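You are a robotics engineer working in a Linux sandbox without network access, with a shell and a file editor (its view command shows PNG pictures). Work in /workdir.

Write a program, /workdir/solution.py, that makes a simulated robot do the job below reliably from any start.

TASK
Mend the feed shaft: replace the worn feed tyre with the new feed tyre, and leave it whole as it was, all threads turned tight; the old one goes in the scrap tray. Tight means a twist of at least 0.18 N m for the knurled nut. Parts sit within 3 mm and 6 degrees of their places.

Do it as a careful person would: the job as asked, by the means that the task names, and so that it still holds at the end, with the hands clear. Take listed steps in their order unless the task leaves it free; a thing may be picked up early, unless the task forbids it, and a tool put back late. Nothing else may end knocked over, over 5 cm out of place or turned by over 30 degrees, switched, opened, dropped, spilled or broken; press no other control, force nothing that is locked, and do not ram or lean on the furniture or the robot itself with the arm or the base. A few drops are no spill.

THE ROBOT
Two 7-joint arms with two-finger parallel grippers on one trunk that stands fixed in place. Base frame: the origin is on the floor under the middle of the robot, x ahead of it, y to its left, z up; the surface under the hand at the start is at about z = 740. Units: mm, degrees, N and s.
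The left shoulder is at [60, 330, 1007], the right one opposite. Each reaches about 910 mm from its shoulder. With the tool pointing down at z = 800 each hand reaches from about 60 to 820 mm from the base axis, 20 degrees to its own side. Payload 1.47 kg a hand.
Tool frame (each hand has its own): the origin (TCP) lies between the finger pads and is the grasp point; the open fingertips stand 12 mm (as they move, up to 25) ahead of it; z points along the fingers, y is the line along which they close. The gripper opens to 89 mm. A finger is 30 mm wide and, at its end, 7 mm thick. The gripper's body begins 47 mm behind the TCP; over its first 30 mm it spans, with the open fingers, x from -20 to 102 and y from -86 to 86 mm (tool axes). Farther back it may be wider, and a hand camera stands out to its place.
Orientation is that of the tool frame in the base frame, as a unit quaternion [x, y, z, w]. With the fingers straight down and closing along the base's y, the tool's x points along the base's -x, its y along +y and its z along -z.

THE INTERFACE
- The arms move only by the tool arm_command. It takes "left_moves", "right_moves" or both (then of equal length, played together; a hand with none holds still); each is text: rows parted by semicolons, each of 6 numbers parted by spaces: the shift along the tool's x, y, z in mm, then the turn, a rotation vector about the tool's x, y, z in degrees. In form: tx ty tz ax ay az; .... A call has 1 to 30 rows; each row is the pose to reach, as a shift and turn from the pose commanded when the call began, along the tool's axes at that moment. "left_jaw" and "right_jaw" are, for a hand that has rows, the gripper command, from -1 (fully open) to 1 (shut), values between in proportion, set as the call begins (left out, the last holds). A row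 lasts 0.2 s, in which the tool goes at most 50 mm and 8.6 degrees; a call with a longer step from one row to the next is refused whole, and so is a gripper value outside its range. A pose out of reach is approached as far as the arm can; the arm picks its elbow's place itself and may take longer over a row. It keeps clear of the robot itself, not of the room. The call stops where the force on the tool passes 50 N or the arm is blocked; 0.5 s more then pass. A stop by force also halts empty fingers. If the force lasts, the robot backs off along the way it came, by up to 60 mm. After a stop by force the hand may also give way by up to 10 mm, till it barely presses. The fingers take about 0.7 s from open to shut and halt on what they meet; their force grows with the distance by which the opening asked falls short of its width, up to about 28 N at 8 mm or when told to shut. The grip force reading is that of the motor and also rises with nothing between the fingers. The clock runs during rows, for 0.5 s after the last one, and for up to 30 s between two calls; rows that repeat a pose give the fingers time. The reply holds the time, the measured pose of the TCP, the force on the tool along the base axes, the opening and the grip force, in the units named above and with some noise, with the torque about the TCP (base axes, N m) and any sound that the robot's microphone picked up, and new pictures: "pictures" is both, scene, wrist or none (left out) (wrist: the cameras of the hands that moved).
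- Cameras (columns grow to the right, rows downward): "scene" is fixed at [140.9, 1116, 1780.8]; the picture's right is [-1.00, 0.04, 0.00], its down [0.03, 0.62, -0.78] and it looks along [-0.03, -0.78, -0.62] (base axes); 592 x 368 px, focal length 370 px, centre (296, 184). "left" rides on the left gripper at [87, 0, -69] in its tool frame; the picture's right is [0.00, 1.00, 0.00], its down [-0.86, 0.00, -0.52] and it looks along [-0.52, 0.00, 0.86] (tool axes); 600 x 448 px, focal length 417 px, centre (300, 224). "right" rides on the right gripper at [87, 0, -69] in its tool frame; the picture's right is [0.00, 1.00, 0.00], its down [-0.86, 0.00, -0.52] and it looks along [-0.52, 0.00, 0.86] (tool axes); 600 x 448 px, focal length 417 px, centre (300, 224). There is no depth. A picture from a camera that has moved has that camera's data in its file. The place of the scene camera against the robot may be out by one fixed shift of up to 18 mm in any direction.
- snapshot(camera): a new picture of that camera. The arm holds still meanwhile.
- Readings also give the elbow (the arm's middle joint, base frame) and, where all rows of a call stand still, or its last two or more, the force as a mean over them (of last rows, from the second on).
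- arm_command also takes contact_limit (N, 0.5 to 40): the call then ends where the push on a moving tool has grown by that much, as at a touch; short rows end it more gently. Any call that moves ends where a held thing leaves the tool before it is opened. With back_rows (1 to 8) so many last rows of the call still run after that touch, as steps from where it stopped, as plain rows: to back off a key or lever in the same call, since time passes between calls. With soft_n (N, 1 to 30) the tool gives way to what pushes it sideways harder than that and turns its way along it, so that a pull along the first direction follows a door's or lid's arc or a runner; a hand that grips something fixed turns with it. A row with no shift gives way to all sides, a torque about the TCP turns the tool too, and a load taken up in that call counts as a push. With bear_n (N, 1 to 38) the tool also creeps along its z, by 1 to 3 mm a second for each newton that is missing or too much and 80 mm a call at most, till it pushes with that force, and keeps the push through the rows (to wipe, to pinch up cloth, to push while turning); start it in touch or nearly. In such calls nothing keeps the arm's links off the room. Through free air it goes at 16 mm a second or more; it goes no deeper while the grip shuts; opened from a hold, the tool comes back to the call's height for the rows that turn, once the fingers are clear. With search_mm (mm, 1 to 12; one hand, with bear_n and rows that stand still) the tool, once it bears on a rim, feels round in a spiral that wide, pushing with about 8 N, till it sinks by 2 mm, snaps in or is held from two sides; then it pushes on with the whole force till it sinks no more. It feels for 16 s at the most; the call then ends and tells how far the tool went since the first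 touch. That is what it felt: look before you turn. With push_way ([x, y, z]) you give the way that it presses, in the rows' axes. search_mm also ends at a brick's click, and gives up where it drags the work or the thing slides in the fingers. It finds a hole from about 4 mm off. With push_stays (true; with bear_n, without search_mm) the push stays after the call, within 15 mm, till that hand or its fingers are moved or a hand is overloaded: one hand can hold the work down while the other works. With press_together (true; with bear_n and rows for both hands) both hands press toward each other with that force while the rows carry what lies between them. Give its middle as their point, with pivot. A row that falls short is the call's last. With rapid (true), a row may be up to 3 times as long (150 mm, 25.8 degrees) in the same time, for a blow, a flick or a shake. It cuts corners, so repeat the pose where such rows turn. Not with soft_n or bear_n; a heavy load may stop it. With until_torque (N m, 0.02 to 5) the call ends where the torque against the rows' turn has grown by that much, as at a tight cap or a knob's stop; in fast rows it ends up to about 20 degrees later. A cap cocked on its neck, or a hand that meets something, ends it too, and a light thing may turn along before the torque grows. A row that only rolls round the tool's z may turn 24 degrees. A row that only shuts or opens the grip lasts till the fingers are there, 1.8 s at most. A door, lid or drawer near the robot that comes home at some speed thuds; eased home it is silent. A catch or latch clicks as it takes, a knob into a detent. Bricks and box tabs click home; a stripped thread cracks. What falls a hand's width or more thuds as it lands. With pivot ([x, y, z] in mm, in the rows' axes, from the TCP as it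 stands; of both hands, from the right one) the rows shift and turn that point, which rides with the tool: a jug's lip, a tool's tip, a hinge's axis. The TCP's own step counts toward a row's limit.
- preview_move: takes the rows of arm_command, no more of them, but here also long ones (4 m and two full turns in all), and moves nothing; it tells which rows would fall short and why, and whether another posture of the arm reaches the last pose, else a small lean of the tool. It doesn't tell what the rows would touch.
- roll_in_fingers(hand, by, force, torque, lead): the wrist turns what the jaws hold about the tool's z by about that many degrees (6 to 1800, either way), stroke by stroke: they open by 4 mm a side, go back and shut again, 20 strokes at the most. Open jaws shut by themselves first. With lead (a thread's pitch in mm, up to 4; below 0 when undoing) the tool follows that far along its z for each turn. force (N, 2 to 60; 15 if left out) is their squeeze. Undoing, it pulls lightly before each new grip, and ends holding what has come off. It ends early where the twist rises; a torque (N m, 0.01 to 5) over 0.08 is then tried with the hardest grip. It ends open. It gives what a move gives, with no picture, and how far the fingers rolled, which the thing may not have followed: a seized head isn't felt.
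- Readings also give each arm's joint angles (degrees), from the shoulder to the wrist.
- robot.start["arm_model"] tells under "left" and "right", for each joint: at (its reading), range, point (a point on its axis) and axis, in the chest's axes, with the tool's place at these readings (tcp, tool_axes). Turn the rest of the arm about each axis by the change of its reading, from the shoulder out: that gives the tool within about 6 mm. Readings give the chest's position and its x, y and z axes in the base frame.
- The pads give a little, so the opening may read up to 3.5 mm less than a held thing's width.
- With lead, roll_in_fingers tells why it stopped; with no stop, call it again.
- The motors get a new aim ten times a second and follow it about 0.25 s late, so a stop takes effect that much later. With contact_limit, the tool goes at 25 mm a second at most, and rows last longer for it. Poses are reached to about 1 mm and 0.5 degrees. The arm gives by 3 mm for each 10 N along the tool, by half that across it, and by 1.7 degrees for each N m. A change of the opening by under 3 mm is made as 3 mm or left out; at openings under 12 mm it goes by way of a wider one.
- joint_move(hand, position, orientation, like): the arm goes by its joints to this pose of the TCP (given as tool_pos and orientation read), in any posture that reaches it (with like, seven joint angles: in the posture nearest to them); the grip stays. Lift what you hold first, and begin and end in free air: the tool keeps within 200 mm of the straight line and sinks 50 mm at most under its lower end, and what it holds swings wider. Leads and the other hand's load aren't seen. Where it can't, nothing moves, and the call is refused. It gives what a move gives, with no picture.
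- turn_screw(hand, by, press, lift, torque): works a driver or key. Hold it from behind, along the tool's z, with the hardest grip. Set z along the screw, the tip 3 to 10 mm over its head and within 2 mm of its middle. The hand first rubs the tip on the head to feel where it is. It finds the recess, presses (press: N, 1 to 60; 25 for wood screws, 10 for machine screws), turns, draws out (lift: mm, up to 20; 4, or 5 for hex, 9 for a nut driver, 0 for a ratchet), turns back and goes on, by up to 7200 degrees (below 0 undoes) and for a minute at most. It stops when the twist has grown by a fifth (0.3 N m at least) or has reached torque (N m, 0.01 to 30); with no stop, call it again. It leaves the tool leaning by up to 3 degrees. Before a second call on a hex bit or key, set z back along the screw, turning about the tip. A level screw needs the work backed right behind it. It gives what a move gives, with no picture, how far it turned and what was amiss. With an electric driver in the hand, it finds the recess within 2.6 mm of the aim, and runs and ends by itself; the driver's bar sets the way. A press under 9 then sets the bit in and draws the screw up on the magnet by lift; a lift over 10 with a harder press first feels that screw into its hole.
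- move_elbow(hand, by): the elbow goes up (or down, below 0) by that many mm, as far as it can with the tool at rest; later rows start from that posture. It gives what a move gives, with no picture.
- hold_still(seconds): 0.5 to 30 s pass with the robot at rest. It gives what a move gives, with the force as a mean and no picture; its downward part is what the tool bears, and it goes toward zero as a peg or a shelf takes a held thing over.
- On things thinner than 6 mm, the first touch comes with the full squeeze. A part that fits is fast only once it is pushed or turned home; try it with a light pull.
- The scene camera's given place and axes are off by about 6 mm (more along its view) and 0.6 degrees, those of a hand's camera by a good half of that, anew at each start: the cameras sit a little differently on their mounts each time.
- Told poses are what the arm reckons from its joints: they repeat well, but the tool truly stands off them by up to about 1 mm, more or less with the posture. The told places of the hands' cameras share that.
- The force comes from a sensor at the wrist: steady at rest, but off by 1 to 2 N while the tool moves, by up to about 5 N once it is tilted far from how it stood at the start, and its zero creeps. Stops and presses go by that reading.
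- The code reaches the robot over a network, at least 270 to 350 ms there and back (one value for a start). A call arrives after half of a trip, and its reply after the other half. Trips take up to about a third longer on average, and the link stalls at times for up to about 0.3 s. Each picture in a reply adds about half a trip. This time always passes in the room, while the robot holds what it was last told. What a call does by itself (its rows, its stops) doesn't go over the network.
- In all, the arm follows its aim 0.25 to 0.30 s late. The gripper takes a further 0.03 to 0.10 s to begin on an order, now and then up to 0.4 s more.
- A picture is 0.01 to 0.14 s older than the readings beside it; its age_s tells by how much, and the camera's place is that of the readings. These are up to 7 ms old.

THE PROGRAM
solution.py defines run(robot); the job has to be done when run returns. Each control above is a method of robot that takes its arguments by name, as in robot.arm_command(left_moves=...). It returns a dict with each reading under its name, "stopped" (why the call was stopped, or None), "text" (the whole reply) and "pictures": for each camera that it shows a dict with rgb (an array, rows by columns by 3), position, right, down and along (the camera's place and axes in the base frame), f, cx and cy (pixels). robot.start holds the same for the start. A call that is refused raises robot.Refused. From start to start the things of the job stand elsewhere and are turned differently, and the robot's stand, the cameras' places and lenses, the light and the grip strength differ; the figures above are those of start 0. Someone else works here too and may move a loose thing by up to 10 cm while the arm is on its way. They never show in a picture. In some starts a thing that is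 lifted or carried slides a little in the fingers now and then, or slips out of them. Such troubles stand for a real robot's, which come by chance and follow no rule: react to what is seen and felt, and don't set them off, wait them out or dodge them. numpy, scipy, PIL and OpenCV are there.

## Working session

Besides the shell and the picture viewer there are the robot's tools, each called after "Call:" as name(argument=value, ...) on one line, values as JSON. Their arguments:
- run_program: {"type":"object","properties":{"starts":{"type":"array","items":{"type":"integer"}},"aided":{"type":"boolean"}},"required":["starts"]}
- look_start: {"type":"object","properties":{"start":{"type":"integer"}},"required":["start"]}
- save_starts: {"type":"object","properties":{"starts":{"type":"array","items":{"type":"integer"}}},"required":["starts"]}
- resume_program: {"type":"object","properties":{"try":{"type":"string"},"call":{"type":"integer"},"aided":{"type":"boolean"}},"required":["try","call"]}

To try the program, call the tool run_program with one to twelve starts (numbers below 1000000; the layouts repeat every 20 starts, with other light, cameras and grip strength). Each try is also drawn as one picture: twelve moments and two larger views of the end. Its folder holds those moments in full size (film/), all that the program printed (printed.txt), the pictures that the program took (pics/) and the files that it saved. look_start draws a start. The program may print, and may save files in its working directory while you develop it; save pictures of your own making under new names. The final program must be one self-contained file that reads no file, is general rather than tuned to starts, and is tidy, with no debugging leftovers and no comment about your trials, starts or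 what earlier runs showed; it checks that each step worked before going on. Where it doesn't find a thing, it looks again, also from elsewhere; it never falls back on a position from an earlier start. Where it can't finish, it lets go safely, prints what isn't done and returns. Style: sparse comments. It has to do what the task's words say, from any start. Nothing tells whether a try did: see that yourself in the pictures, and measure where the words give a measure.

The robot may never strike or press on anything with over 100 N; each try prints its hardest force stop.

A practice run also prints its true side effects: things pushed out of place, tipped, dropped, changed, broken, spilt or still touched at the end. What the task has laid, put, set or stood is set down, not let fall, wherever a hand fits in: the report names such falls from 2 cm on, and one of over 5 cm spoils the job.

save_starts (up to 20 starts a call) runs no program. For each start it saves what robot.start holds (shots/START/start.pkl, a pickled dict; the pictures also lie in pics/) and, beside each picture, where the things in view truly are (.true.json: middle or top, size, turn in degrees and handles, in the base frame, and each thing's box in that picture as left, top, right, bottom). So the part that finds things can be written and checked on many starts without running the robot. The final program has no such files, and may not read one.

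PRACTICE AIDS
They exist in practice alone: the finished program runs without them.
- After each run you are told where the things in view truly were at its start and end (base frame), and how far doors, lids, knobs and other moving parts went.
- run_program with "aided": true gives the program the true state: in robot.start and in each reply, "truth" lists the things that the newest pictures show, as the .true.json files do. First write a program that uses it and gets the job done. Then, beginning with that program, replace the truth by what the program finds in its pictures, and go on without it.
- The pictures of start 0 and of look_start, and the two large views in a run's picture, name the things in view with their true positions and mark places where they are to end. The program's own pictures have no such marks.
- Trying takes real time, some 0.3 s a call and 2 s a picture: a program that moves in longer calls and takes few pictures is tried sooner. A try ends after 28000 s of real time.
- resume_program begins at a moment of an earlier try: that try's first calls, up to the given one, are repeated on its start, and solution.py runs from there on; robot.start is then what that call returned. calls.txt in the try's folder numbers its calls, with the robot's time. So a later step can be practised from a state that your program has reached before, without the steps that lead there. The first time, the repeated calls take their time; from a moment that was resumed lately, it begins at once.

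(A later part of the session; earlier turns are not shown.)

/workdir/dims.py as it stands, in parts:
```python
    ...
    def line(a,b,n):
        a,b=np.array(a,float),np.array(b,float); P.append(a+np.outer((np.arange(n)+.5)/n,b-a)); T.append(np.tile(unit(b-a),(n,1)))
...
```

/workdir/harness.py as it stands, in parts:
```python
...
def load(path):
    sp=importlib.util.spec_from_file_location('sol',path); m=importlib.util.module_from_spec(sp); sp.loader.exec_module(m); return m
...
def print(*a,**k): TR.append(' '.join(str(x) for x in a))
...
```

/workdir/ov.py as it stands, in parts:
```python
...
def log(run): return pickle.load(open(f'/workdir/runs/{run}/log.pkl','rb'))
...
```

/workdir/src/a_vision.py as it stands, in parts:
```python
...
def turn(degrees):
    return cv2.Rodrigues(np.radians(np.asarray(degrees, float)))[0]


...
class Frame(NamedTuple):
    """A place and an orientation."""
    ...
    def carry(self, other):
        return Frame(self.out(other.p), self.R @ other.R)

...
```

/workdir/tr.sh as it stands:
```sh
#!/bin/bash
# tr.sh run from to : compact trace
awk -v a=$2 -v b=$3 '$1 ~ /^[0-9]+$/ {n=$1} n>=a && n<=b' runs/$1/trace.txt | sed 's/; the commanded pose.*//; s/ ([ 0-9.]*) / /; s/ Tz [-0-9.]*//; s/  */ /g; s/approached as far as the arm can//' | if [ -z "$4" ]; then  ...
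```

Call:
run_program(starts=[20,21,22,23,24,25,26,27,28,37,39,35], aided=true)

```text
start 20: the program ran to its end; ended at 598 s after 315 calls; force stops 0; side effects: none; picture: runs/017_start20/film.png
truly, at the start (base frame, mm): drive gear middle [605.0, 40.0, 774.0], turned -90.0 degrees; new feed tyre middle [567.0, 367.0, 752.0], turned 36.0 degrees; long spacer middle [605.0, 40.0, 831.0], turned -90.0 degrees; guide disc middle [605.0, 40.0, 850.0], turned -90.0 degrees; brass bush middle [605.0, 40.0, 864.0], turned -90.0 degrees; knurled nut middle [605.0, 40.0, 879.0], turned -90.0 degrees; worn feed tyre middle [605.0, 40.0, 806.0], turned -90.0 degrees; scrap tray inside top [677.0, -124.0, 743.0], turned -96.0 degrees; shaft holder middle [605.0, 40.0, 813.0], turned -90.0 degrees
truly, at the end (base frame, mm): drive gear middle [605.0, 40.0, 774.0], turned -90.0 degrees; new feed tyre middle [605.0, 40.0, 806.0], turned -3.0 degrees; guide disc middle [605.0, 40.0, 850.0], turned -89.0 degrees; knurled nut middle [605.0, 40.0, 879.0], turned 90.0 degrees; worn feed tyre middle [676.0, -121.0, 756.0], turned -105.0 degrees
[315 t598] the feed shaft is mended
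real 991 s, sim 598 s, 315 calls

start 21: the program ran to its end; ended at 568 s after 308 calls; force stops 0; side effects: none; picture: runs/017_start21/film.png
truly, at the start (base frame, mm): drive gear middle [505.0, -110.0, 774.0], turned -90.0 degrees; new feed tyre middle [525.0, 117.0, 752.0], turned 108.0 degrees; long spacer middle [505.0, -110.0, 831.0], turned -90.0 degrees; guide disc middle [505.0, -110.0, 850.0], turned -90.0 degrees; brass bush middle [505.0, -110.0, 864.0], turned -90.0 degrees; knurled nut middle [505.0, -110.0, 879.0], turned -90.0 degrees; worn feed tyre middle [505.0, -110.0, 806.0], turned -90.0 degrees; scrap tray inside top [594.0, -265.0, 743.0], turned -95.0 degrees; shaft holder middle [505.0, -110.0, 813.0], turned -90.0 degrees; scrap tray middle [594.0, -265.0, 754.0], turned -95.0 degrees
truly, at the end (base frame, mm): drive gear middle [505.0, -110.0, 774.0], turned -90.0 degrees; new feed tyre middle [505.0, -110.0, 806.0], turned 90.0 degrees; long spacer middle [505.0, -110.0, 831.0], turned -90.0 degrees; guide disc middle [505.0, -110.0, 850.0], turned -90.0 degrees; brass bush middle [505.0, -110.0, 864.0], turned -90.0 degrees; knurled nut middle [505.0, -110.0, 879.0], turned 68.0 degrees; worn feed tyre middle [595.0, -263.0, 756.0], turned -109.0 degrees; scrap tray inside top [594.0, -265.0, 743.0], turned -95.0 degrees
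truly, parts that move: brown carton back bottom flap turns from 90 (shut) to 0 (open) degrees: 0 at the start, 0 to 0 on the way, 0 at the end
[226 t389] setback: the knurled nut is no longer where it was
[308 t568] the feed shaft is mended
real 978 s, sim 568 s, 308 calls

start 22: the program ran to its end; ended at 507 s after 280 calls; force stops 0; side effects: none; picture: runs/017_start22/film.png
truly, at the start (base frame, mm): drive gear middle [605.0, -10.0, 774.0], turned -90.0 degrees; new feed tyre middle [609.0, 192.0, 752.0], turned 118.0 degrees; long spacer middle [605.0, -10.0, 831.0], turned -90.0 degrees; guide disc middle [605.0, -10.0, 850.0], turned -90.0 degrees; brass bush middle [605.0, -10.0, 864.0], turned -90.0 degrees; knurled nut middle [605.0, -10.0, 879.0], turned -90.0 degrees; worn feed tyre middle [605.0, -10.0, 806.0], turned -90.0 degrees; scrap tray inside top [684.0, -182.0, 743.0], turned -88.0 degrees
truly, at the end (base frame, mm): drive gear middle [605.0, -10.0, 774.0], turned -90.0 degrees; new feed tyre middle [605.0, -10.0, 806.0], turned 104.0 degrees; long spacer middle [605.0, -11.0, 831.0], turned -89.0 degrees; guide disc middle [605.0, -10.0, 850.0], turned -89.0 degrees; brass bush middle [605.0, -11.0, 864.0], turned -89.0 degrees; knurled nut middle [605.0, -10.0, 879.0], turned 92.0 degrees; worn feed tyre middle [680.0, -179.0, 756.0], turned -106.0 degrees; scrap tray inside top [684.0, -182.0, 743.0], turned -88.0 degrees
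[280 t506] the feed shaft is mended
real 841 s, sim 506 s, 280 calls

start 23: the program ran to its end; ended at 566 s after 298 calls; force stops 0; side effects: none; picture: runs/017_start23/film.png
truly, at the start (base frame, mm): drive gear middle [555.0, -10.0, 774.0], turned -90.0 degrees; new feed tyre middle [544.0, 209.0, 752.0], turned -38.0 degrees; long spacer middle [555.0, -10.0, 831.0], turned -90.0 degrees; guide disc middle [555.0, -10.0, 850.0], turned -90.0 degrees; brass bush middle [555.0, -10.0, 864.0], turned -90.0 degrees; knurled nut middle [555.0, -10.0, 879.0], turned -90.0 degrees; worn feed tyre middle [555.0, -10.0, 806.0], turned -90.0 degrees; scrap tray inside top [655.0, -193.0, 743.0], turned -92.0 degrees; shaft holder middle [555.0, -10.0, 813.0], turned -90.0 degrees; scrap tray middle [655.0, -193.0, 754.0], turned -92.0 degrees
truly, at the end (base frame, mm): drive gear middle [555.0, -10.0, 774.0], turned -90.0 degrees; new feed tyre middle [554.0, -9.0, 806.0], turned -52.0 degrees; long spacer middle [554.0, -10.0, 831.0], turned -81.0 degrees; guide disc middle [554.0, -10.0, 850.0], turned -89.0 degrees; brass bush middle [554.0, -10.0, 864.0], turned -89.0 degrees; knurled nut middle [555.0, -10.0, 879.0], turned 57.0 degrees; worn feed tyre middle [656.0, -195.0, 756.0], turned -110.0 degrees; scrap tray inside top [655.0, -193.0, 743.0], turned -92.0 degrees
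[298 t566] the feed shaft is mended
real 1022 s, sim 566 s, 298 calls

start 24: the program ran to its end; ended at 556 s after 308 calls; force stops 0; side effects: none; picture: runs/017_start24/film.png
truly, at the start (base frame, mm): drive gear middle [555.0, -60.0, 774.0], turned -90.0 degrees; new feed tyre middle [537.0, 145.0, 752.0], turned 96.0 degrees; long spacer middle [555.0, -60.0, 831.0], turned -90.0 degrees; guide disc middle [555.0, -60.0, 850.0], turned -90.0 degrees; brass bush middle [555.0, -60.0, 864.0], turned -90.0 degrees; knurled nut middle [555.0, -60.0, 879.0], turned -90.0 degrees; worn feed tyre middle [555.0, -60.0, 806.0], turned -90.0 degrees; scrap tray inside top [670.0, -212.0, 743.0], turned -89.0 degrees; shaft holder middle [555.0, -60.0, 813.0], turned -90.0 degrees
truly, at the end (base frame, mm): drive gear middle [555.0, -60.0, 774.0], turned -90.0 degrees; new feed tyre middle [554.0, -60.0, 806.0], turned 80.0 degrees; long spacer middle [555.0, -60.0, 831.0], turned -89.0 degrees; guide disc middle [554.0, -60.0, 850.0], turned -89.0 degrees; brass bush middle [554.0, -60.0, 864.0], turned -85.0 degrees; knurled nut middle [555.0, -60.0, 879.0], turned 51.0 degrees; worn feed tyre middle [670.0, -211.0, 756.0], turned -107.0 degrees; scrap tray inside top [670.0, -212.0, 743.0], turned -89.0 degrees
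[308 t556] the feed shaft is mended
real 988 s, sim 556 s, 308 calls

start 25: the program ran to its end; ended at 556 s after 298 calls; force stops 0; side effects: none; picture: runs/017_start25/film.png
truly, at the start (base frame, mm): drive gear middle [605.0, -160.0, 774.0], turned -90.0 degrees; new feed tyre middle [591.0, -26.0, 752.0], turned 38.0 degrees; long spacer middle [605.0, -160.0, 831.0], turned -90.0 degrees; guide disc middle [605.0, -160.0, 850.0], turned -90.0 degrees; brass bush middle [605.0, -160.0, 864.0], turned -90.0 degrees; knurled nut middle [605.0, -160.0, 879.0], turned -90.0 degrees; worn feed tyre middle [605.0, -160.0, 806.0], turned -90.0 degrees; scrap tray inside top [677.0, -333.0, 743.0], turned -82.0 degrees; scrap tray middle [677.0, -333.0, 754.0], turned -82.0 degrees; shaft holder middle [605.0, -160.0, 813.0], turned -90.0 degrees
truly, at the end (base frame, mm): drive gear middle [605.0, -160.0, 774.0], turned -90.0 degrees; new feed tyre middle [605.0, -161.0, 806.0], turned -3.0 degrees; long spacer middle [605.0, -160.0, 831.0], turned -165.0 degrees; guide disc middle [605.0, -159.0, 850.0], turned -106.0 degrees; brass bush middle [605.0, -159.0, 864.0], turned -92.0 degrees; knurled nut middle [605.0, -160.0, 879.0], turned 79.0 degrees; worn feed tyre middle [680.0, -331.0, 756.0], turned -108.0 degrees; scrap tray inside top [677.0, -333.0, 743.0], turned -82.0 degrees
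[298 t556] the feed shaft is mended
real 920 s, sim 556 s, 298 calls

start 26: the program ran to its end; ended at 598 s after 342 calls; force stops 0; side effects: none; picture: runs/017_start26/film.png
truly, at the start (base frame, mm): drive gear middle [605.0, -110.0, 774.0], turned -90.0 degrees; new feed tyre middle [635.0, -3.0, 752.0], turned 136.0 degrees; long spacer middle [605.0, -110.0, 831.0], turned -90.0 degrees; guide disc middle [605.0, -110.0, 850.0], turned -90.0 degrees; brass bush middle [605.0, -110.0, 864.0], turned -90.0 degrees; knurled nut middle [605.0, -110.0, 879.0], turned -90.0 degrees; worn feed tyre middle [605.0, -110.0, 806.0], turned -90.0 degrees; scrap tray inside top [687.0, -278.0, 743.0], turned -112.0 degrees; shaft holder middle [605.0, -110.0, 813.0], turned -90.0 degrees
truly, at the end (base frame, mm): drive gear middle [605.0, -110.0, 774.0], turned -90.0 degrees; new feed tyre middle [605.0, -110.0, 806.0], turned 128.0 degrees; guide disc middle [604.0, -110.0, 850.0], turned -85.0 degrees; knurled nut middle [605.0, -110.0, 879.0], turned 45.0 degrees; worn feed tyre middle [687.0, -279.0, 756.0], turned -108.0 degrees; scrap tray inside top [687.0, -278.0, 743.0], turned -112.0 degrees
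[184 t356] setback: the guide disc is no longer where it was
[342 t598] the feed shaft is mended
real 982 s, sim 598 s, 342 calls

start 27: the program ran to its end; ended at 503 s after 279 calls; force stops 0; side effects: none; picture: runs/017_start27/film.png
truly, at the start (base frame, mm): drive gear middle [505.0, -110.0, 774.0], turned -90.0 degrees; new feed tyre middle [512.0, 81.0, 752.0], turned 107.0 degrees; long spacer middle [505.0, -110.0, 831.0], turned -90.0 degrees; guide disc middle [505.0, -110.0, 850.0], turned -90.0 degrees; brass bush middle [505.0, -110.0, 864.0], turned -90.0 degrees; knurled nut middle [505.0, -110.0, 879.0], turned -90.0 degrees; worn feed tyre middle [505.0, -110.0, 806.0], turned -90.0 degrees; scrap tray inside top [596.0, -283.0, 743.0], turned -93.0 degrees; shaft holder middle [505.0, -110.0, 813.0], turned -90.0 degrees; scrap tray middle [596.0, -283.0, 754.0], turned -93.0 degrees
truly, at the end (base frame, mm): drive gear middle [505.0, -110.0, 774.0], turned -90.0 degrees; new feed tyre middle [505.0, -110.0, 806.0], turned 91.0 degrees; long spacer middle [505.0, -110.0, 831.0], turned -87.0 degrees; guide disc middle [505.0, -109.0, 850.0], turned -88.0 degrees; brass bush middle [505.0, -109.0, 864.0], turned -89.0 degrees; knurled nut middle [505.0, -110.0, 879.0], turned -19.0 degrees; worn feed tyre middle [593.0, -288.0, 756.0], turned -111.0 degrees
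truly, parts that move: brown carton back bottom flap turns from 90 (shut) to 0 (open) degrees: 0 at the start, 0 to 0 on the way, 0 at the end
[279 t503] the feed shaft is mended
real 840 s, sim 503 s, 279 calls

start 28: the program ran to its end; ended at 516 s after 268 calls; force stops 0; side effects: none; picture: runs/017_start28/film.png
truly, at the start (base frame, mm): drive gear middle [605.0, -10.0, 774.0], turned -90.0 degrees; new feed tyre middle [635.0, 157.0, 752.0], turned -97.0 degrees; long spacer middle [605.0, -10.0, 831.0], turned -90.0 degrees; guide disc middle [605.0, -10.0, 850.0], turned -90.0 degrees; brass bush middle [605.0, -10.0, 864.0], turned -90.0 degrees; knurled nut middle [605.0, -10.0, 879.0], turned -90.0 degrees; worn feed tyre middle [605.0, -10.0, 806.0], turned -90.0 degrees; scrap tray inside top [697.0, -170.0, 743.0], turned -85.0 degrees; shaft holder middle [605.0, -10.0, 813.0], turned -90.0 degrees
truly, at the end (base frame, mm): drive gear middle [605.0, -10.0, 774.0], turned -90.0 degrees; new feed tyre middle [605.0, -10.0, 806.0], turned -106.0 degrees; long spacer middle [605.0, -10.0, 831.0], turned -89.0 degrees; guide disc middle [605.0, -10.0, 850.0], turned -90.0 degrees; brass bush middle [605.0, -10.0, 864.0], turned -85.0 degrees; knurled nut middle [605.0, -10.0, 879.0], turned 95.0 degrees; worn feed tyre middle [699.0, -169.0, 756.0], turned -106.0 degrees; scrap tray inside top [697.0, -170.0, 743.0], turned -85.0 degrees
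[268 t516] the feed shaft is mended
real 831 s, sim 516 s, 268 calls

start 37: the program ran to its end; ended at 512 s after 285 calls; force stops 0; side effects: none; picture: runs/017_start37/film.png
truly, at the start (base frame, mm): drive gear middle [555.0, -110.0, 774.0], turned -90.0 degrees; new feed tyre middle [578.0, 116.0, 752.0], turned -148.0 degrees; long spacer middle [555.0, -110.0, 831.0], turned -90.0 degrees; guide disc middle [555.0, -110.0, 850.0], turned -90.0 degrees; brass bush middle [555.0, -110.0, 864.0], turned -90.0 degrees; knurled nut middle [555.0, -110.0, 879.0], turned -90.0 degrees; worn feed tyre middle [555.0, -110.0, 806.0], turned -90.0 degrees; scrap tray inside top [640.0, -264.0, 743.0], turned -94.0 degrees; shaft holder middle [555.0, -110.0, 813.0], turned -90.0 degrees
truly, at the end (base frame, mm): drive gear middle [555.0, -110.0, 774.0], turned -90.0 degrees; new feed tyre middle [555.0, -110.0, 806.0], turned -165.0 degrees; long spacer middle [555.0, -110.0, 831.0], turned -91.0 degrees; guide disc middle [554.0, -110.0, 850.0], turned -89.0 degrees; brass bush middle [554.0, -110.0, 864.0], turned -90.0 degrees; knurled nut middle [555.0, -110.0, 879.0], turned 109.0 degrees; worn feed tyre middle [639.0, -256.0, 756.0], turned -107.0 degrees; scrap tray inside top [640.0, -264.0, 743.0], turned -94.0 degrees
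truly, parts that move: brown carton back bottom flap turns from 90 (shut) to 0 (open) degrees: 0 at the start, 0 to 0 on the way, 0 at the end
[285 t512] the feed shaft is mended
real 893 s, sim 512 s, 285 calls

start 39: the program ran to its end; ended at 637 s after 364 calls; force stops 0; side effects: none; picture: runs/017_start39/film.png
truly, at the start (base frame, mm): drive gear middle [555.0, -160.0, 774.0], turned -90.0 degrees; new feed tyre middle [603.0, 145.0, 757.0], turned -163.0 degrees; long spacer middle [555.0, -160.0, 831.0], turned -90.0 degrees; guide disc middle [555.0, -160.0, 850.0], turned -90.0 degrees; brass bush middle [555.0, -160.0, 864.0], turned -90.0 degrees; knurled nut middle [555.0, -160.0, 879.0], turned -90.0 degrees; worn feed tyre middle [555.0, -160.0, 806.0], turned -90.0 degrees; scrap tray inside top [638.0, -337.0, 743.0], turned -109.0 degrees; shaft holder middle [555.0, -160.0, 813.0], turned -90.0 degrees; scrap tray middle [638.0, -337.0, 754.0], turned -109.0 degrees
truly, at the end (base frame, mm): drive gear middle [554.0, -161.0, 774.0], turned -90.0 degrees; new feed tyre middle [555.0, -160.0, 806.0], turned -101.0 degrees; long spacer middle [555.0, -160.0, 831.0], turned -91.0 degrees; guide disc middle [555.0, -160.0, 850.0], turned -94.0 degrees; brass bush middle [555.0, -160.0, 864.0], turned -93.0 degrees; knurled nut middle [555.0, -160.0, 879.0], turned 2.0 degrees; worn feed tyre middle [632.0, -341.0, 756.0], turned -110.0 degrees; scrap tray inside top [638.0, -337.0, 743.0], turned -109.0 degrees
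[144 t272] setback: the right arm fell short of its aim: stopped in row 10 (right hand): the arm was blocked (forearm on something outside); the commanded pose is now the measured one
[170 t304] setback: the right arm fell short of its aim: stopped in row 7 (right hand): the arm was blocked (forearm on something outside); the commanded pose is now the measured one
[364 t637] the feed shaft is mended
real 1014 s, sim 637 s, 364 calls

start 35: the program ran to its end; ended at 568 s after 305 calls; force stops 0; side effects: none; picture: runs/017_start35/film.png
truly, at the start (base frame, mm): drive gear middle [605.0, -160.0, 774.0], turned -90.0 degrees; new feed tyre middle [606.0, -42.0, 752.0], turned 171.0 degrees; long spacer middle [605.0, -160.0, 831.0], turned -90.0 degrees; guide disc middle [605.0, -160.0, 850.0], turned -90.0 degrees; brass bush middle [605.0, -160.0, 864.0], turned -90.0 degrees; knurled nut middle [605.0, -160.0, 879.0], turned -90.0 degrees; worn feed tyre middle [605.0, -160.0, 806.0], turned -90.0 degrees; scrap tray inside top [695.0, -344.0, 743.0], turned -87.0 degrees; shaft holder middle [605.0, -160.0, 813.0], turned -90.0 degrees
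truly, at the end (base frame, mm): drive gear middle [605.0, -160.0, 774.0], turned -90.0 degrees; new feed tyre middle [605.0, -159.0, 806.0], turned 161.0 degrees; long spacer middle [605.0, -160.0, 831.0], turned -93.0 degrees; guide disc middle [605.0, -160.0, 850.0], turned -93.0 degrees; knurled nut middle [605.0, -160.0, 879.0], turned 105.0 degrees; worn feed tyre middle [692.0, -340.0, 756.0], turned -108.0 degrees; scrap tray inside top [695.0, -344.0, 743.0], turned -87.0 degrees
[305 t567] the feed shaft is mended
real 993 s, sim 567 s, 305 calls
```

```bash
cd /workdir && ./tr.sh 017_start39 120 215 q 230 | grep -v "preview"; ./tr.sh 017_start21 220 245 | grep -v preview; ./tr.sh 017_start26 178 205 | grep -v preview; ls runs/017_start39 runs/017_start39/film
```

```text
 120 246.1 r set_down>rise>move [626.1, -336.0, 942.0] F[0.6, -0.5, 0.3] w52.4 q[-58, 20, 69, 116, -59, 49, -94] 
 121 247.8 r set_down>rise>move [626.3, -335.0, 942.5] F[0.1, 0.5, -0.3] w52.4 q[-52, 38, 68, 93, -37, 73, -116] 
 122 248.9 r locate>look_from>move [631.8, -340.7, 941.6] F[0.1, -0.1, -0.1] w70.4 q[-51, 39, 68, 92, -37, 74, -116] 
 123 look#28 right locate>look_from>look [worn feed tyre [632.0, -341.0, 756.0] tilt 0 yaw -110.0]
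 124 252.7 r locate>look_from>move [558.4, 103.7, 940.5] F[0.5, -0.4, 0.0] w70.4 q[12, 55, 61, 58, -46, 87, -120] 
 125 look#29 right locate>look_from>look
 126 254.7 r circle>look_from>move [535.4, 67.5, 976.0] F[-0.3, -0.1, 0.0] w88.4 q[0, 48, 68, 71, -44, 86, -117] 
 127 look#30 right circle>look_from>look
 128 258.8 r circle>look_from>move [535.4, 68.2, 976.7] F[-0.1, 0.1, 0.2] w88.4 q[5, 41, 55, 72, -33, 82, -42] 
 129 look#31 right circle>look_from>look
 * hunted new feed tyre [602.9 144.69 756.72] 17.97 0.76 [0.98 0.85]
 * shift right [-9.3 0. 16.3] -86.9 -50.0 38.8 14.0
 141 267.4 r shift>pick>move [602.9, 138.6, 834.0] F[0.2, 2.4, 0.1] w52.4 q[-12, 72, 64, 86, -22, 29, -61] 
 142 look#32 right shift>pick>look
 * close new feed tyre [602.82 145.43 756.44] 17.84 [0.97 0.83 0.89]
 143 269.2 r shift>pick>move [603.3, 139.2, 822.5] F[0.3, 2.0, 0.4] w52.4 q[-12, 73, 64, 86, -23, 28, -61] 
 144 271.9 r shift>pick>move [606.8, 146.1, 807.4] F[0.2, 2.1, 0.3] w52.4 q[-10, 76, 63, 85, -23, 25, -64] the right forearm leant on something, up to 58 N | hardest press of base, trunk or arm so far: 57 N | stops so far: 1 | sto
!!!!!! setback: the right arm fell short of its aim: stopped in row 10 (right hand): the arm was blocked (forearm on something outside)
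 145 273.2 r recover>jaw [606.4, 146.0, 807.8] F[0.3, 2.1, 0.1] w60.4 q[-11, 76, 63, 85, -23, 25, -64] the right forearm leant on something, up to 17 N | hardest press of base, trunk or arm so far: 57 N | stops so far: 1
 146 275.1 r recover>rise>move [607.2, 144.8, 941.1] F[0.2, 1.9, -0.2] w60.4 q[-13, 63, 69, 84, -18, 35, -56] the right forearm leant on something, up to 7 N | hardest press of base, trunk or arm so far: 57 N | stops so far: 1
 147 277.5 r recover>rise>move [558.2, 101.9, 941.1] F[0.1, 0.1, 0.1] w60.4 q[16, 48, 45, 60, -33, 82, -37] hardest press of base, trunk or arm so far: 57 N | stops so far: 1
 148 279.6 r rise>refold>move [422.1, -15.0, 1049.1] F[0.1, 0.0, 0.3] w60.4 q[-25, 0, 66, 103, 0, 76, -52] hardest press of base, trunk or arm so far: 57 N | stops so far: 1
 149 281.8 r recover>rise>refold [422.1, -14.5, 1050.5] F[0.1, -0.2, 0.1] w60.4 q[-35, 39, 101, 100, -38, 89, -111] hardest press of base, trunk or arm so far: 57 N | stops so far: 1
 150 284.5 r locate>look_from>move [558.0, 103.1, 943.0] F[0.1, -0.1, 0.2] w70.4 q[10, 57, 66, 59, -50, 89, -119] hardest press of base, trunk or arm so far: 57 N | stops so far: 1
 151 look#33 right locate>look_from>look
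 152 287.4 r circle>look_from>move [512.3, 93.9, 976.7] F[0.0, 0.0, -0.1] w88.4 q[2, 50, 70, 71, -46, 87, -96] hardest press of base, trunk or arm so far: 57 N | stops so far: 1
 153 look#34 right circle>look_from>look [short spacer [555.0, -161.0, 787.0] tilt 0 yaw -90.0]
 154 291.5 r circle>look_from>move [511.9, 94.8, 976.5] F[0.0, -0.1, 0.1] w88.4 q[6, 42, 58, 72, -35, 82, -21] hardest press of base, trunk or arm so far: 57 N | stops so far: 1
 155 look#35 right circle>look_from>look
 * hunted new feed tyre [602.93 144.59 756.66] 17.93 0.83 [0.98 0.99]
 * shift right [-9.3 0. 16.3] -85.9 -50.0 38.8 14.0
 167 300.2 r shift>pick>move [604.5, 138.2, 833.9] F[0.5, 1.8, 0.4] w52.4 q[-14, 77, 69, 85, -32, 31, -57] hardest press of base, trunk or arm so far: 57 N | stops so far: 1
 168 look#36 right shift>pick>look
 * close new feed tyre [602.56 145.25 757.31] 17.73 [0.96 0.96 0.91]
 169 301.9 r shift>pick>move [603.5, 138.2, 822.6] F[0.5, 1.9, 0.1] w52.4 q[-13, 78, 68, 84, -32, 31, -57] hardest press of base, trunk or arm so far: 57 N | stops so far: 1
 170 304.2 r shift>pick>move [609.0, 142.4, 819.5] F[0.3, 2.0, 0.1] w52.4 q[-13, 79, 68, 83, -33, 30, -58] the right forearm leant on something, up to 56 N | hardest press of base, trunk or arm so far: 57 N | stops so far: 2 | sto
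!!!!!! setback: the right arm fell short of its aim: stopped in row 7 (right hand): the arm was blocked (forearm on something outside)
 171 305.4 r recover>jaw [609.9, 141.8, 819.9] F[0.4, 2.2, 0.2] w60.4 q[-13, 79, 68, 83, -33, 30, -59] the right forearm leant on something, up to 6 N | hardest press of base, trunk or arm so far: 57 N | stops so far: 2
 172 307.1 r recover>rise>move [610.2, 140.8, 940.4] F[0.3, 2.1, 0.2] w60.4 q[-14, 69, 74, 82, -27, 39, -53] the right forearm leant on something, up to 6 N | hardest press of base, trunk or arm so far: 57 N | stops so far: 2
 173 309.6 r recover>rise>move [561.6, 100.2, 942.3] F[-0.3, 0.3, 0.6] w60.4 q[14, 51, 52, 59, -38, 84, -36] hardest press of base, trunk or arm so far: 57 N | stops so far: 2
 174 311.6 r rise>refold>move [424.3, -16.2, 1049.8] F[-0.1, 0.3, 0.2] w60.4 q[-44, 14, 93, 102, -14, 78, -42] hardest press of base, trunk or arm so far: 57 N | stops so far: 2
 175 314.1 r recover>rise>refold [423.9, -17.4, 1050.1] F[0.2, 0.1, -0.1] w60.4 q[-37, 36, 101, 101, -35, 87, -112] hardest press of base, trunk or arm so far: 57 N | stops so far: 2
 176 316.0 r locate>look_from>move [557.2, 105.3, 942.0] F[0.7, 0.0, 0.5] w70.4 q[11, 57, 63, 57, -48, 89, -120] hardest press of base, trunk or arm so far: 57 N | stops so far: 2
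 177 look#37 right locate>look_from>look
 178 318.7 r circle>look_from>move [537.4, 64.9, 976.1] F[0.0, -0.1, 0.3] w88.4 q[1, 46, 64, 72, -41, 85, -78] hardest press of base, trunk or arm so far: 57 N | stops so far: 2
 179 look#38 right circle>look_from>look
 180 322.8 r circle>look_from>move [537.2, 65.7, 976.9] F[-0.3, 0.5, 0.2] w88.4 q[6, 40, 53, 72, -31, 81, -3] hardest press of base, trunk or arm so far: 57 N | stops so far: 2
 181 look#39 right circle>look_from>look
 182 326.6 r circle>look_from>move [537.9, 64.9, 976.5] F[0.0, 0.0, 0.0] w88.4 q[13, 35, 39, 73, -21, 78, 71] hardest press of base, trunk or arm so far: 57 N | stops so far: 2
 183 look#40 right circle>look_from>look
 * hunted new feed tyre [603.17 144.73 756.25] 17.59 0.82 [0.98 0. 0.97]
 * shift right [ 3.5 0. 19.9] -269.0 30.0 38.8 14.0
 191 334.8 r shift>pick>move [603.3, 138.2, 834.6] F[0.1, 1.6, -0.4] w52.4 q[11, 51, 33, 79, 0, 38, 118] hardest press of base, trunk or arm so far: 57 N | stops so far: 2
 192 look#41 right shift>pick>look
 * close new feed tyre [602.73 144.66 757.36] 17.6 [0.98 0.85 0.94]
 193 336.6 r shift>pick>move [602.7, 137.3, 822.5] F[0.1, 1.3, -0.3] w52.4 q[12, 52, 33, 79, 0, 37, 118] hardest press of base, trunk or arm so far: 57 N | stops so far: 2
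 194 339.5 r shift>pick>move [603.3, 138.1, 776.3] F[0.2, 1.5, -0.2] w52.4 q[12, 57, 32, 78, -1, 33, 117] hardest press of base, trunk or arm so far: 57 N | stops so far: 2
 195 341.4 r pick>close_on>jaw [603.3, 137.9, 776.6] F[0.0, 1.2, -0.1] w37.6 q[12, 57, 32, 79, -1, 33, 117] hardest press of base, trunk or arm so far: 57 N | stops so far: 2
 196 look#42 right pick>close_on>look
 * in hand new feed tyre [ 3.21 -0.18 20.96] [-0.63 -0.02 0.96] 0.38 0.96
 207 349.6 r put_aside>carry>move [564.7, 110.3, 807.1] F[-0.2, -0.1, -0.5] w37.6 q[21, 63, 36, 53, -25, 77, 58] hardest press of base, trunk or arm so far: 57 N | stops so far: 2
 208 352.9 r put_aside>set_down>move [564.3, 109.4, 773.4] F[-0.2, -0.2, 0.5] w37.6 q[21, 65, 35, 55, -25, 73, 58] TOUCH ss of b
 * set down new feed tyre [564.67 109.55 753.04] 0.51
 209 354.2 r set_down>release>jaw [564.4, 109.4, 773.4] F[0.0, -0.3, 0.2] w52.0 q[21, 65, 35, 55, -25, 73, 58] hardest press of base, trunk or arm so far: 57 N | stops so far: 2
 210 357.1 r set_down>rise>move [563.5, 110.7, 941.7] F[0.0, -0.1, 0.0] w52.0 q[31, 64, 32, 23, -21, 101, 54] hardest press of base, trunk or arm so far: 57 N | stops so far: 2
 211 358.6 r set_down>rise>move [557.0, 103.5, 941.3] F[-0.2, 0.1, 0.1] w52.0 q[21, 45, 35, 61, -25, 79, 61] hardest press of base, trunk or arm so far: 57 N | stops so far: 2
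 212 363.9 r locate>look_from>move [557.6, 103.4, 942.2] F[0.3, -0.1, 0.0] w70.0 q[12, 53, 56, 60, -42, 85, -92] hardest press of base, trunk or arm so far: 57 N | stops so far: 2
 213 366.4 r locate>look_from>move [557.1, 103.8, 942.4] F[0.0, 0.0, 0.1] w70.0 q[11, 55, 61, 59, -46, 87, -120] hardest press of base, trunk or arm so far: 57 N | stops so far: 2
 214 look#43 right locate>look_from>look [new feed tyre [565.0, 109.0, 752.0] tilt 0 yaw -83.0]
 220 383.9 r visit_holder>look_from>move [504.7, -110.9, 942.2] w59.8 
 221 look#48 right visit_holder>look_from>look [brass bush [506.0, -110.0, 864.0] tilt 0 yaw -88.0]
 * holder [ 504.73 -110.13 739.62] -179.71 [0.72 0.97]
 * gap brass bush 0.16 0.84
 222 386.1 r locate>look_from>move [534.9, -9.7, 941.4] w70.0 
 223 look#49 right locate>look_from>look
 225 388.9 r fetch>pick>move [534.9, -9.0, 807.9] w42.2 
 226 look#50 right fetch>pick>look [knurled nut [611.0, -42.0, 748.0] tilt 0 yaw 0.0]
 * close knurled nut [534.47 -7.33 755.08] 0.0 [0.22 0.04]
!!!!!! setback: the knurled nut is no longer where it was
 227 390.7 r recover>jaw [535.2, -9.9, 808.5] w50.0 
 228 392.6 r recover>rise>move [534.9, -10.8, 942.4] w50.0 
 229 393.6 r locate>look_from>move [534.9, -9.3, 941.9] w70.0 
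 230 look#51 right locate>look_from>look [knurled nut [614.0, -43.0, 747.0] tilt 0 yaw -1.0]
 231 395.6 r circle>look_from>move [517.3, 6.8, 977.5] w88.7 
 232 look#52 right circle>look_from>look
 233 403.8 r circle>look_from>move [517.5, 7.2, 977.6] w88.7 
 234 look#53 right circle>look_from>look
 235 412.6 r circle>look_from>move [516.5, 7.6, 977.6] w88.7 
 236 look#54 right circle>look_from>look
 237 419.9 r circle>look_from>move [516.6, 7.2, 976.9] w88.7 
 238 look#55 right circle>look_from>look
 * hunted knurled nut [613.72 -43.2 747.5 ] 0.0 0.74 [0.65 0.68 0. 0.73]
 244 433.6 r fetch>pick>move [609.7, -40.7, 943.3] w42.2 
 245 435.7 r fetch>pick>move [612.9, -42.7, 807.2] w42.2 
 178 349.1 r visit_holder>look_from>move [606.9, -111.1, 942.0] w60.4 
 179 look#38 right visit_holder>look_from>look [long spacer [606.0, -110.0, 831.0] tilt 0 yaw -90.0]
 * holder [ 605.28 -110.05 740.81] -0.29 [0.71 0.95]
 * gap long spacer 1.57 0.82
 180 352.7 r locate>look_from>move [586.2, 69.1, 941.6] w70.4 
 181 look#39 right locate>look_from>look [short spacer [605.0, -109.0, 787.0] tilt 0 yaw -90.0]
 183 356.4 r fetch>pick>move [591.3, 75.6, 805.0] w47.6 
 184 look#40 right fetch>pick>look [guide disc [683.0, 41.0, 746.0] tilt 0 yaw -75.0]
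 * close guide disc [589.9 72.96 749.34] 0.0 [0.76 0.01]
!!!!!! setback: the guide disc is no longer where it was
 185 358.3 r recover>jaw [591.5, 75.5, 805.2] w55.6 
 186 360.3 r recover>rise>move [591.3, 75.6, 941.5] w55.6 
 187 361.9 r locate>look_from>move [585.3, 69.9, 941.9] w70.4 
 188 look#41 right locate>look_from>look
 189 364.3 r circle>look_from>move [539.4, 63.9, 977.0] w88.4 
 190 look#42 right circle>look_from>look
 191 368.3 r circle>look_from>move [538.8, 63.3, 977.6] w88.4 
 192 look#43 right circle>look_from>look
 * hunted guide disc [683.28 39.56 746.5 ] 0.0 0.98 [0.97 0.98]
runs/017_start39:
calls.txt
film
film.png
log.pkl
pics
printed.txt
solution.py
trace.txt

runs/017_start39/film:
00_0s.png
01_27s.png
02_61s.png
03_87s.png
04_116s.png
05_148s.png
06_203s.png
07_253s.png
08_314s.png
09_391s.png
10_513s.png
11_637s.png
```

```bash
cd /workdir && cat > fk.py <<'EOF'
from ov import *
S=pickle.load(open('shots/19/start.pkl','rb'))
def fk(side,q,S=S):
    M=S['arm_model'][side]; J=M['joints'] if 'joints' in M else M; T=m.Frame(np.array([0,0,1007.])); pts=[]
    for j,a in zip(J,q):
        p=np.array(j['point'],float); R=m.turn(np.array(j['axis'],float)*(a-j['at']))
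        pts.append(T.out(p)); T=T.carry(m.Frame(p-R@p,R))
    return np.array(pts+[T.out(np.array(M['tcp'],float))])
if __name__=='__main__':
    print(S['arm_model']['right'])
    print(fk('right',[-10,76,63,85,-23,25,-64])); print(fk('right',[-13,79,68,83,-33,30,-58])); print(fk('right',[12,57,32,78,-1,33,117]))
EOF
python3 fk.py; sed -n 140,146p runs/017_start39/calls.txt | cut -c1-300; python3 - <<'EOF'
import cv2
a=cv2.imread('/workdir/runs/017_start39/film/07_253s.png'); b=cv2.imread('/workdir/runs/017_start39/film/08_314s.png'); print(a.shape)
cv2.imwrite('/workdir/v/a.png',cv2.hconcat([a,b]))
EOF
```

```text
{'at': [76.29, -39.86, -41.5, 119.07, -25.24, 92.78, -139.3], 'range': [[-175.0, 175.0], [-116.0, 118.0], [-175.0, 175.0], [-3.0, 181.0], [-175.0, 175.0], [-95.0, 178.0], [-175.0, 175.0]], 'point': [[60.0, -330.0, 0.0], [60.0, -330.0, 0.0], [15.5, -512.4, 224.9], [56.5, -491.3, 250.1], [334.3, -294.6, 336.1], [334.3, -294.6, 336.1], [391.7, -245.1, 238.9]], 'axis': [[0.0, 0.0, 1.0], [-0.9715, 0.237, 0.0], [-0.1519, -0.6226, 0.7677], [-0.6071, 0.6717, 0.4247], [0.7555, 0.6535, 0.0465], [-0.6541, 0.7564, -0.0014], [-0.0007, -0.0025, -1.0]], 'slides': [False, False, False, False, False, False, False], 'tcp': [391.6, -245.5, 89.1], 'tool_axes': [[-1.0, -0.0026, 0.0007], [-0.0026, 1.0, -0.0025], [-0.0007, -0.0025, -1.0]]}
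140 264.3 s preview_move
141 267.4 s arm_command
142 267.8 s snapshot
143 269.2 s arm_command
144 271.9 s arm_command
145 273.2 s arm_command
146 275.1 s arm_command
(400, 640, 3)Traceback (most recent call last):
  File "/workdir/fk.py", line 11, in <module>
    print(fk('right',[-10,76,63,85,-23,25,-64])); print(fk('right',[-13,79,68,83,-33,30,-58])); print(fk('right',[12,57,32,78,-1,33,117]))
          ~~^^^^^^^^^^^^^^^^^^^^^^^^^^^^^^^^^^^
  File "/workdir/fk.py", line 6, in fk
    p=np.array(j['point'],float); R=m.turn(np.array(j['axis'],float)*(a-j['at']))
               ~^^^^^^^^^
TypeError: string indices must be integers, not 'str'
```

View /workdir/runs/017_start39/film.png

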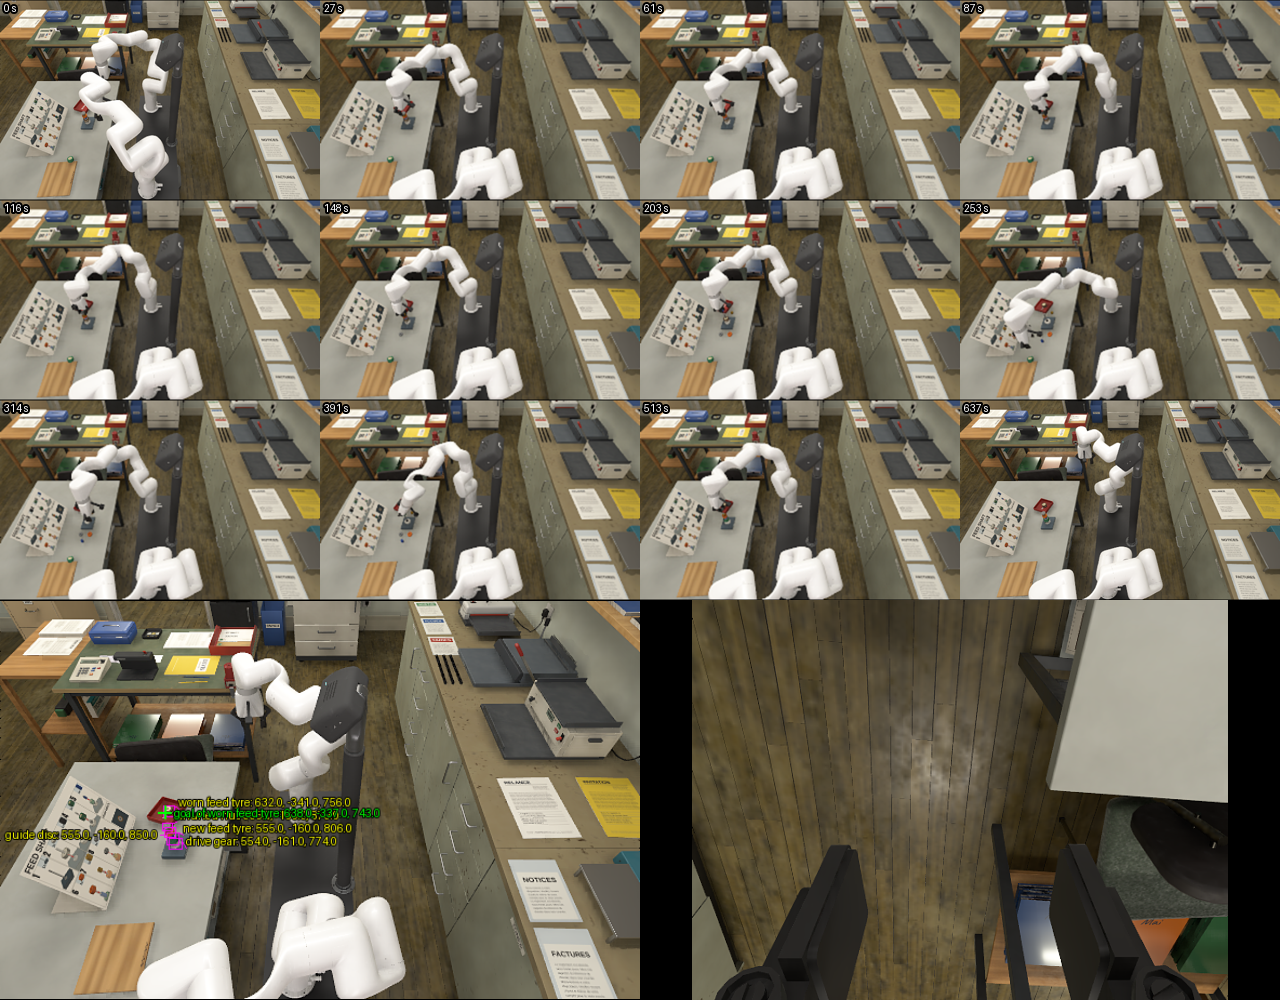

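```bash
cd /workdir && cat > fk.py <<'EOF'
from ov import *
S=pickle.load(open('/workdir/shots/19/start.pkl','rb'))
def fk(side,q,S=S):
    M=S['arm_model'][side]; T=m.Frame(np.array([0,0,1007.])); pts=[]
    for at,p,ax,a in zip(M['at'],M['point'],M['axis'],q):
        p=np.array(p,float); R=m.turn(np.array(ax,float)*(a-at))
        pts.append(T.out(p)); T=T.carry(m.Frame(p-R@p,R))
    return np.array(pts+[T.out(np.array(M['tcp'],float))])
if __name__=='__main__':
    print(fk('right',[-10,76,63,85,-23,25,-64])[2:]); print(fk('right',[-13,79,68,83,-33,30,-58])[2:]); print(fk('right',[12,57,32,78,-1,33,117])[2:])
EOF
python3 fk.py; cat > t9.py <<'EOF'
# least distance between the forearm's line and the shaft tip, and lowest elbow, in all traces
import re,sys,glob
from fk import *
for run in sorted(sum((glob.glob('runs/'+a) for a in sys.argv[1:]),[])):
    L=log(run[5:]); H=[e['holder'][0] for e in L if e['holder'] is not None][-1]; tip=H+[0,0,147]; best=[]
    for l in open(run+'/trace.txt'):
        g=re.match(r'\s*(\d+) +[\d.]+ \(.*?\) ([rl]) (\S+) .*q\[(.*?)\]',l)
        if not g: continue
        P=fk('right' if g[2]=='r' else 'left',eval(g[4])); line=P[3]+np.linspace(0,1,30)[:,None]*(P[4]-P[3])
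        best.append((np.linalg.norm(line-tip,axis=1).min(),line[:,2].min(),g[1],g[3],'BLOCK' if 'leant' in l else ''))
    a=min(best); b=min(best,key=lambda x:x[1]); print(run[5:],'tip %.0f'%a[0],a[2:],'low %.0f'%b[1],b[2:],[(round(x[0]),x[2]) for x in best if x[4]])
EOF
python3 t9.py '017*' '016*' '015*'
```

```text
[[ 339.95 -379.36 1077.86]
 [ 353.75 -334.25 1054.7 ]
 [ 543.93  -65.27  933.3 ]
 [ 543.93  -65.27  933.3 ]
 [ 607.73   34.71  899.74]
 [ 603.7   150.96  805.35]]
[[ 340.22 -394.69 1062.88]
 [ 354.82 -348.06 1043.55]
 [ 560.24  -81.06  944.68]
 [ 560.24  -81.06  944.68]
 [ 620.58   22.22  914.96]
 [ 617.57  137.03  818.78]]
[[ 300.34 -278.91 1166.55]
 [ 318.28 -246.64 1129.15]
 [ 547.78  -25.13  982.45]
 [ 547.78  -25.13  982.45]
 [ 617.59   53.74  918.42]
 [ 621.98  129.19  789.09]]
015_start1 tip 216 ('167', 'take_off>close_on>jaw', '') low 1022 ('288', 'shift>pick>move', '') []
015_start10 tip 210 ('217', 'take_off>surround>move', '') low 1048 ('217', 'take_off>surround>move', '') []
015_start11 tip 80 ('462', 'shift>pick>move', '') low 879 ('636', 'put_aside>set_down>move', '') []
015_start12 tip 131 ('180', 'fetch>pick>move', '') low 962 ('196', 'fetch>pick>move', '') []
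015_start13 tip 210 ('162', 'take_off>surround>move', '') low 1048 ('162', 'take_off>surround>move', '') []
015_start14 tip 213 ('171', 'take_off>surround>move', '') low 1051 ('171', 'take_off>surround>move', '') []
015_start4 tip 267 ('21', 'take_off>unscrew>roll', '') low 1042 ('248', 'withdraw>park>move', '') []
015_start7 tip 116 ('363', 'put_aside>set_down>move', '') low 962 ('363', 'put_aside>set_down>move', '') []
016_start0 tip 167 ('215', 'fetch>pick>move', '') low 982 ('153', 'pick>close_on>jaw', '') []
016_start17 tip 150 ('152', 'put_aside>set_down>move', '') low 964 ('206', 'fetch>pick>move', '') []
016_start18 tip 146 ('179', 'pick>close_on>jaw', '') low 962 ('129', 'fetch>pick>move', '') []
016_start19 tip 136 ('322', 'fetch>pick>move', '') low 967 ('116', 'scrap>set_down>move', '') []
017_start20 tip 167 ('228', 'fetch>pick>move', '') low 985 ('117', 'scrap>set_down>move', '') []
017_start21 tip 133 ('62', 'put_aside>set_down>move', '') low 995 ('130', 'fetch>pick>move', '') []
017_start22 tip 176 ('74', 'put_aside>set_down>move', '') low 971 ('116', 'scrap>set_down>move', '') []
017_start23 tip 159 ('235', 'fetch>pick>move', '') low 971 ('133', 'fetch>pick>move', '') []
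017_start24 tip 142 ('122', 'scrap>set_down>move', '') low 962 ('122', 'scrap>set_down>move', '') []
017_start25 tip 138 ('62', 'put_aside>set_down>move', '') low 996 ('130', 'fetch>pick>move', '') []
017_start26 tip 147 ('229', 'shift>pick>move', '') low 987 ('229', 'shift>pick>move', '') []
017_start27 tip 135 ('62', 'put_aside>set_down>move', '') low 994 ('130', 'fetch>pick>move', '') []
017_start28 tip 174 ('190', 'pick>close_on>jaw', '') low 965 ('129', 'fetch>pick>move', '') []
017_start35 tip 146 ('117', 'scrap>set_down>move', '') low 961 ('130', 'pick>close_on>jaw', '') []
017_start37 tip 153 ('116', 'scrap>set_down>move', '') low 960 ('129', 'pick>close_on>jaw', '') []
017_start39 tip 86 ('170', 'shift>pick>move', 'BLOCK') low 933 ('144', 'shift>pick>move', 'BLOCK') [(93, '144'), (87, '145'), (197, '146'), (86, '170'), (86, '171'), (184, '172')]
```

```bash
cd /workdir && cat > t9.py <<'EOF'
import re,sys,glob
from fk import *
def seg(a,b,p): t=np.clip((p-a)@(b-a)/((b-a)@(b-a)),0,1); return np.linalg.norm(a+t*(b-a)-p)
def axes(side,q):
    M=S['arm_model'][side]; R=np.eye(3); out=[]
    for at,ax,a in zip(M['at'],M['axis'],q): out.append(R@np.array(ax)); R=R@m.turn(np.array(ax,float)*(a-at))
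    return out
A=[]
for run in sorted(sum((glob.glob('runs/'+a) for a in sys.argv[1:]),[])):
    L=log(run[5:]); H=[e['holder'][0] for e in L if e['holder'] is not None][-1]; tip=H+[0,0,147]; best=[]
    for l in open(run+'/trace.txt'):
        g=re.match(r'\s*(\d+) +[\d.]+ \(.*?\) ([rl]) (\S+) .*q\[(.*?)\]',l)
        if not g: continue
        side='right' if g[2]=='r' else 'left'; P=fk(side,eval(g[4])); ax=axes(side,eval(g[4]))
        tube=seg(P[4],P[4]-342*ax[4],tip); Q=P[7]-247*ax[6]; sh=np.array([60,330*(1 if g[2]=='l' else -1),1007.])
        nom=[seg(Q,(Q+sh)/2+[0,0,up],tip) for up in(60,120)]; line=seg(Q,sh,tip)
        best.append((tube,*nom,line,run[5:],g[1],g[3],'BLOCK' if 'leant' in l else '',round(np.degrees(np.arccos(-ax[6][2])))))
    A+=best
A.sort()
for a in A[:45]: print(np.round(a[:4]),a[4:])
A=np.array([a[:4] for a in A]); s=A[:,0]<170
for k in(1,2,3): print(np.percentile(A[s,k]-A[s,0],[0,5,50,95,100]))
EOF
python3 t9.py '017*' '016*' '015*'
```

```text
/workdir/t9.py:17: RuntimeWarning: invalid value encountered in arccos
  best.append((tube,*nom,line,run[5:],g[1],g[3],'BLOCK' if 'leant' in l else '',round(np.degrees(np.arccos(-ax[6][2])))))
Traceback (most recent call last):
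  File "/workdir/t9.py", line 17, in <module>
    best.append((tube,*nom,line,run[5:],g[1],g[3],'BLOCK' if 'leant' in l else '',round(np.degrees(np.arccos(-ax[6][2])))))
                                                                                  ~~~~~^^^^^^^^^^^^^^^^^^^^^^^^^^^^^^^^^^
ValueError: cannot convert float NaN to integer
```

```bash
cd /workdir && sed -i 's/np.arccos(-ax\[6\]\[2\])/np.arccos(min(1,-ax[6][2]))/' t9.py && python3 t9.py '017*' '016*' '015*'
```

```text
/workdir/t9.py:17: RuntimeWarning: invalid value encountered in arccos
  best.append((tube,*nom,line,run[5:],g[1],g[3],'BLOCK' if 'leant' in l else '',round(np.degrees(np.arccos(min(1,-ax[6][2]))))))
Traceback (most recent call last):
  File "/workdir/t9.py", line 17, in <module>
    best.append((tube,*nom,line,run[5:],g[1],g[3],'BLOCK' if 'leant' in l else '',round(np.degrees(np.arccos(min(1,-ax[6][2]))))))
                                                                                  ~~~~~^^^^^^^^^^^^^^^^^^^^^^^^^^^^^^^^^^^^^^^^^
ValueError: cannot convert float NaN to integer
```

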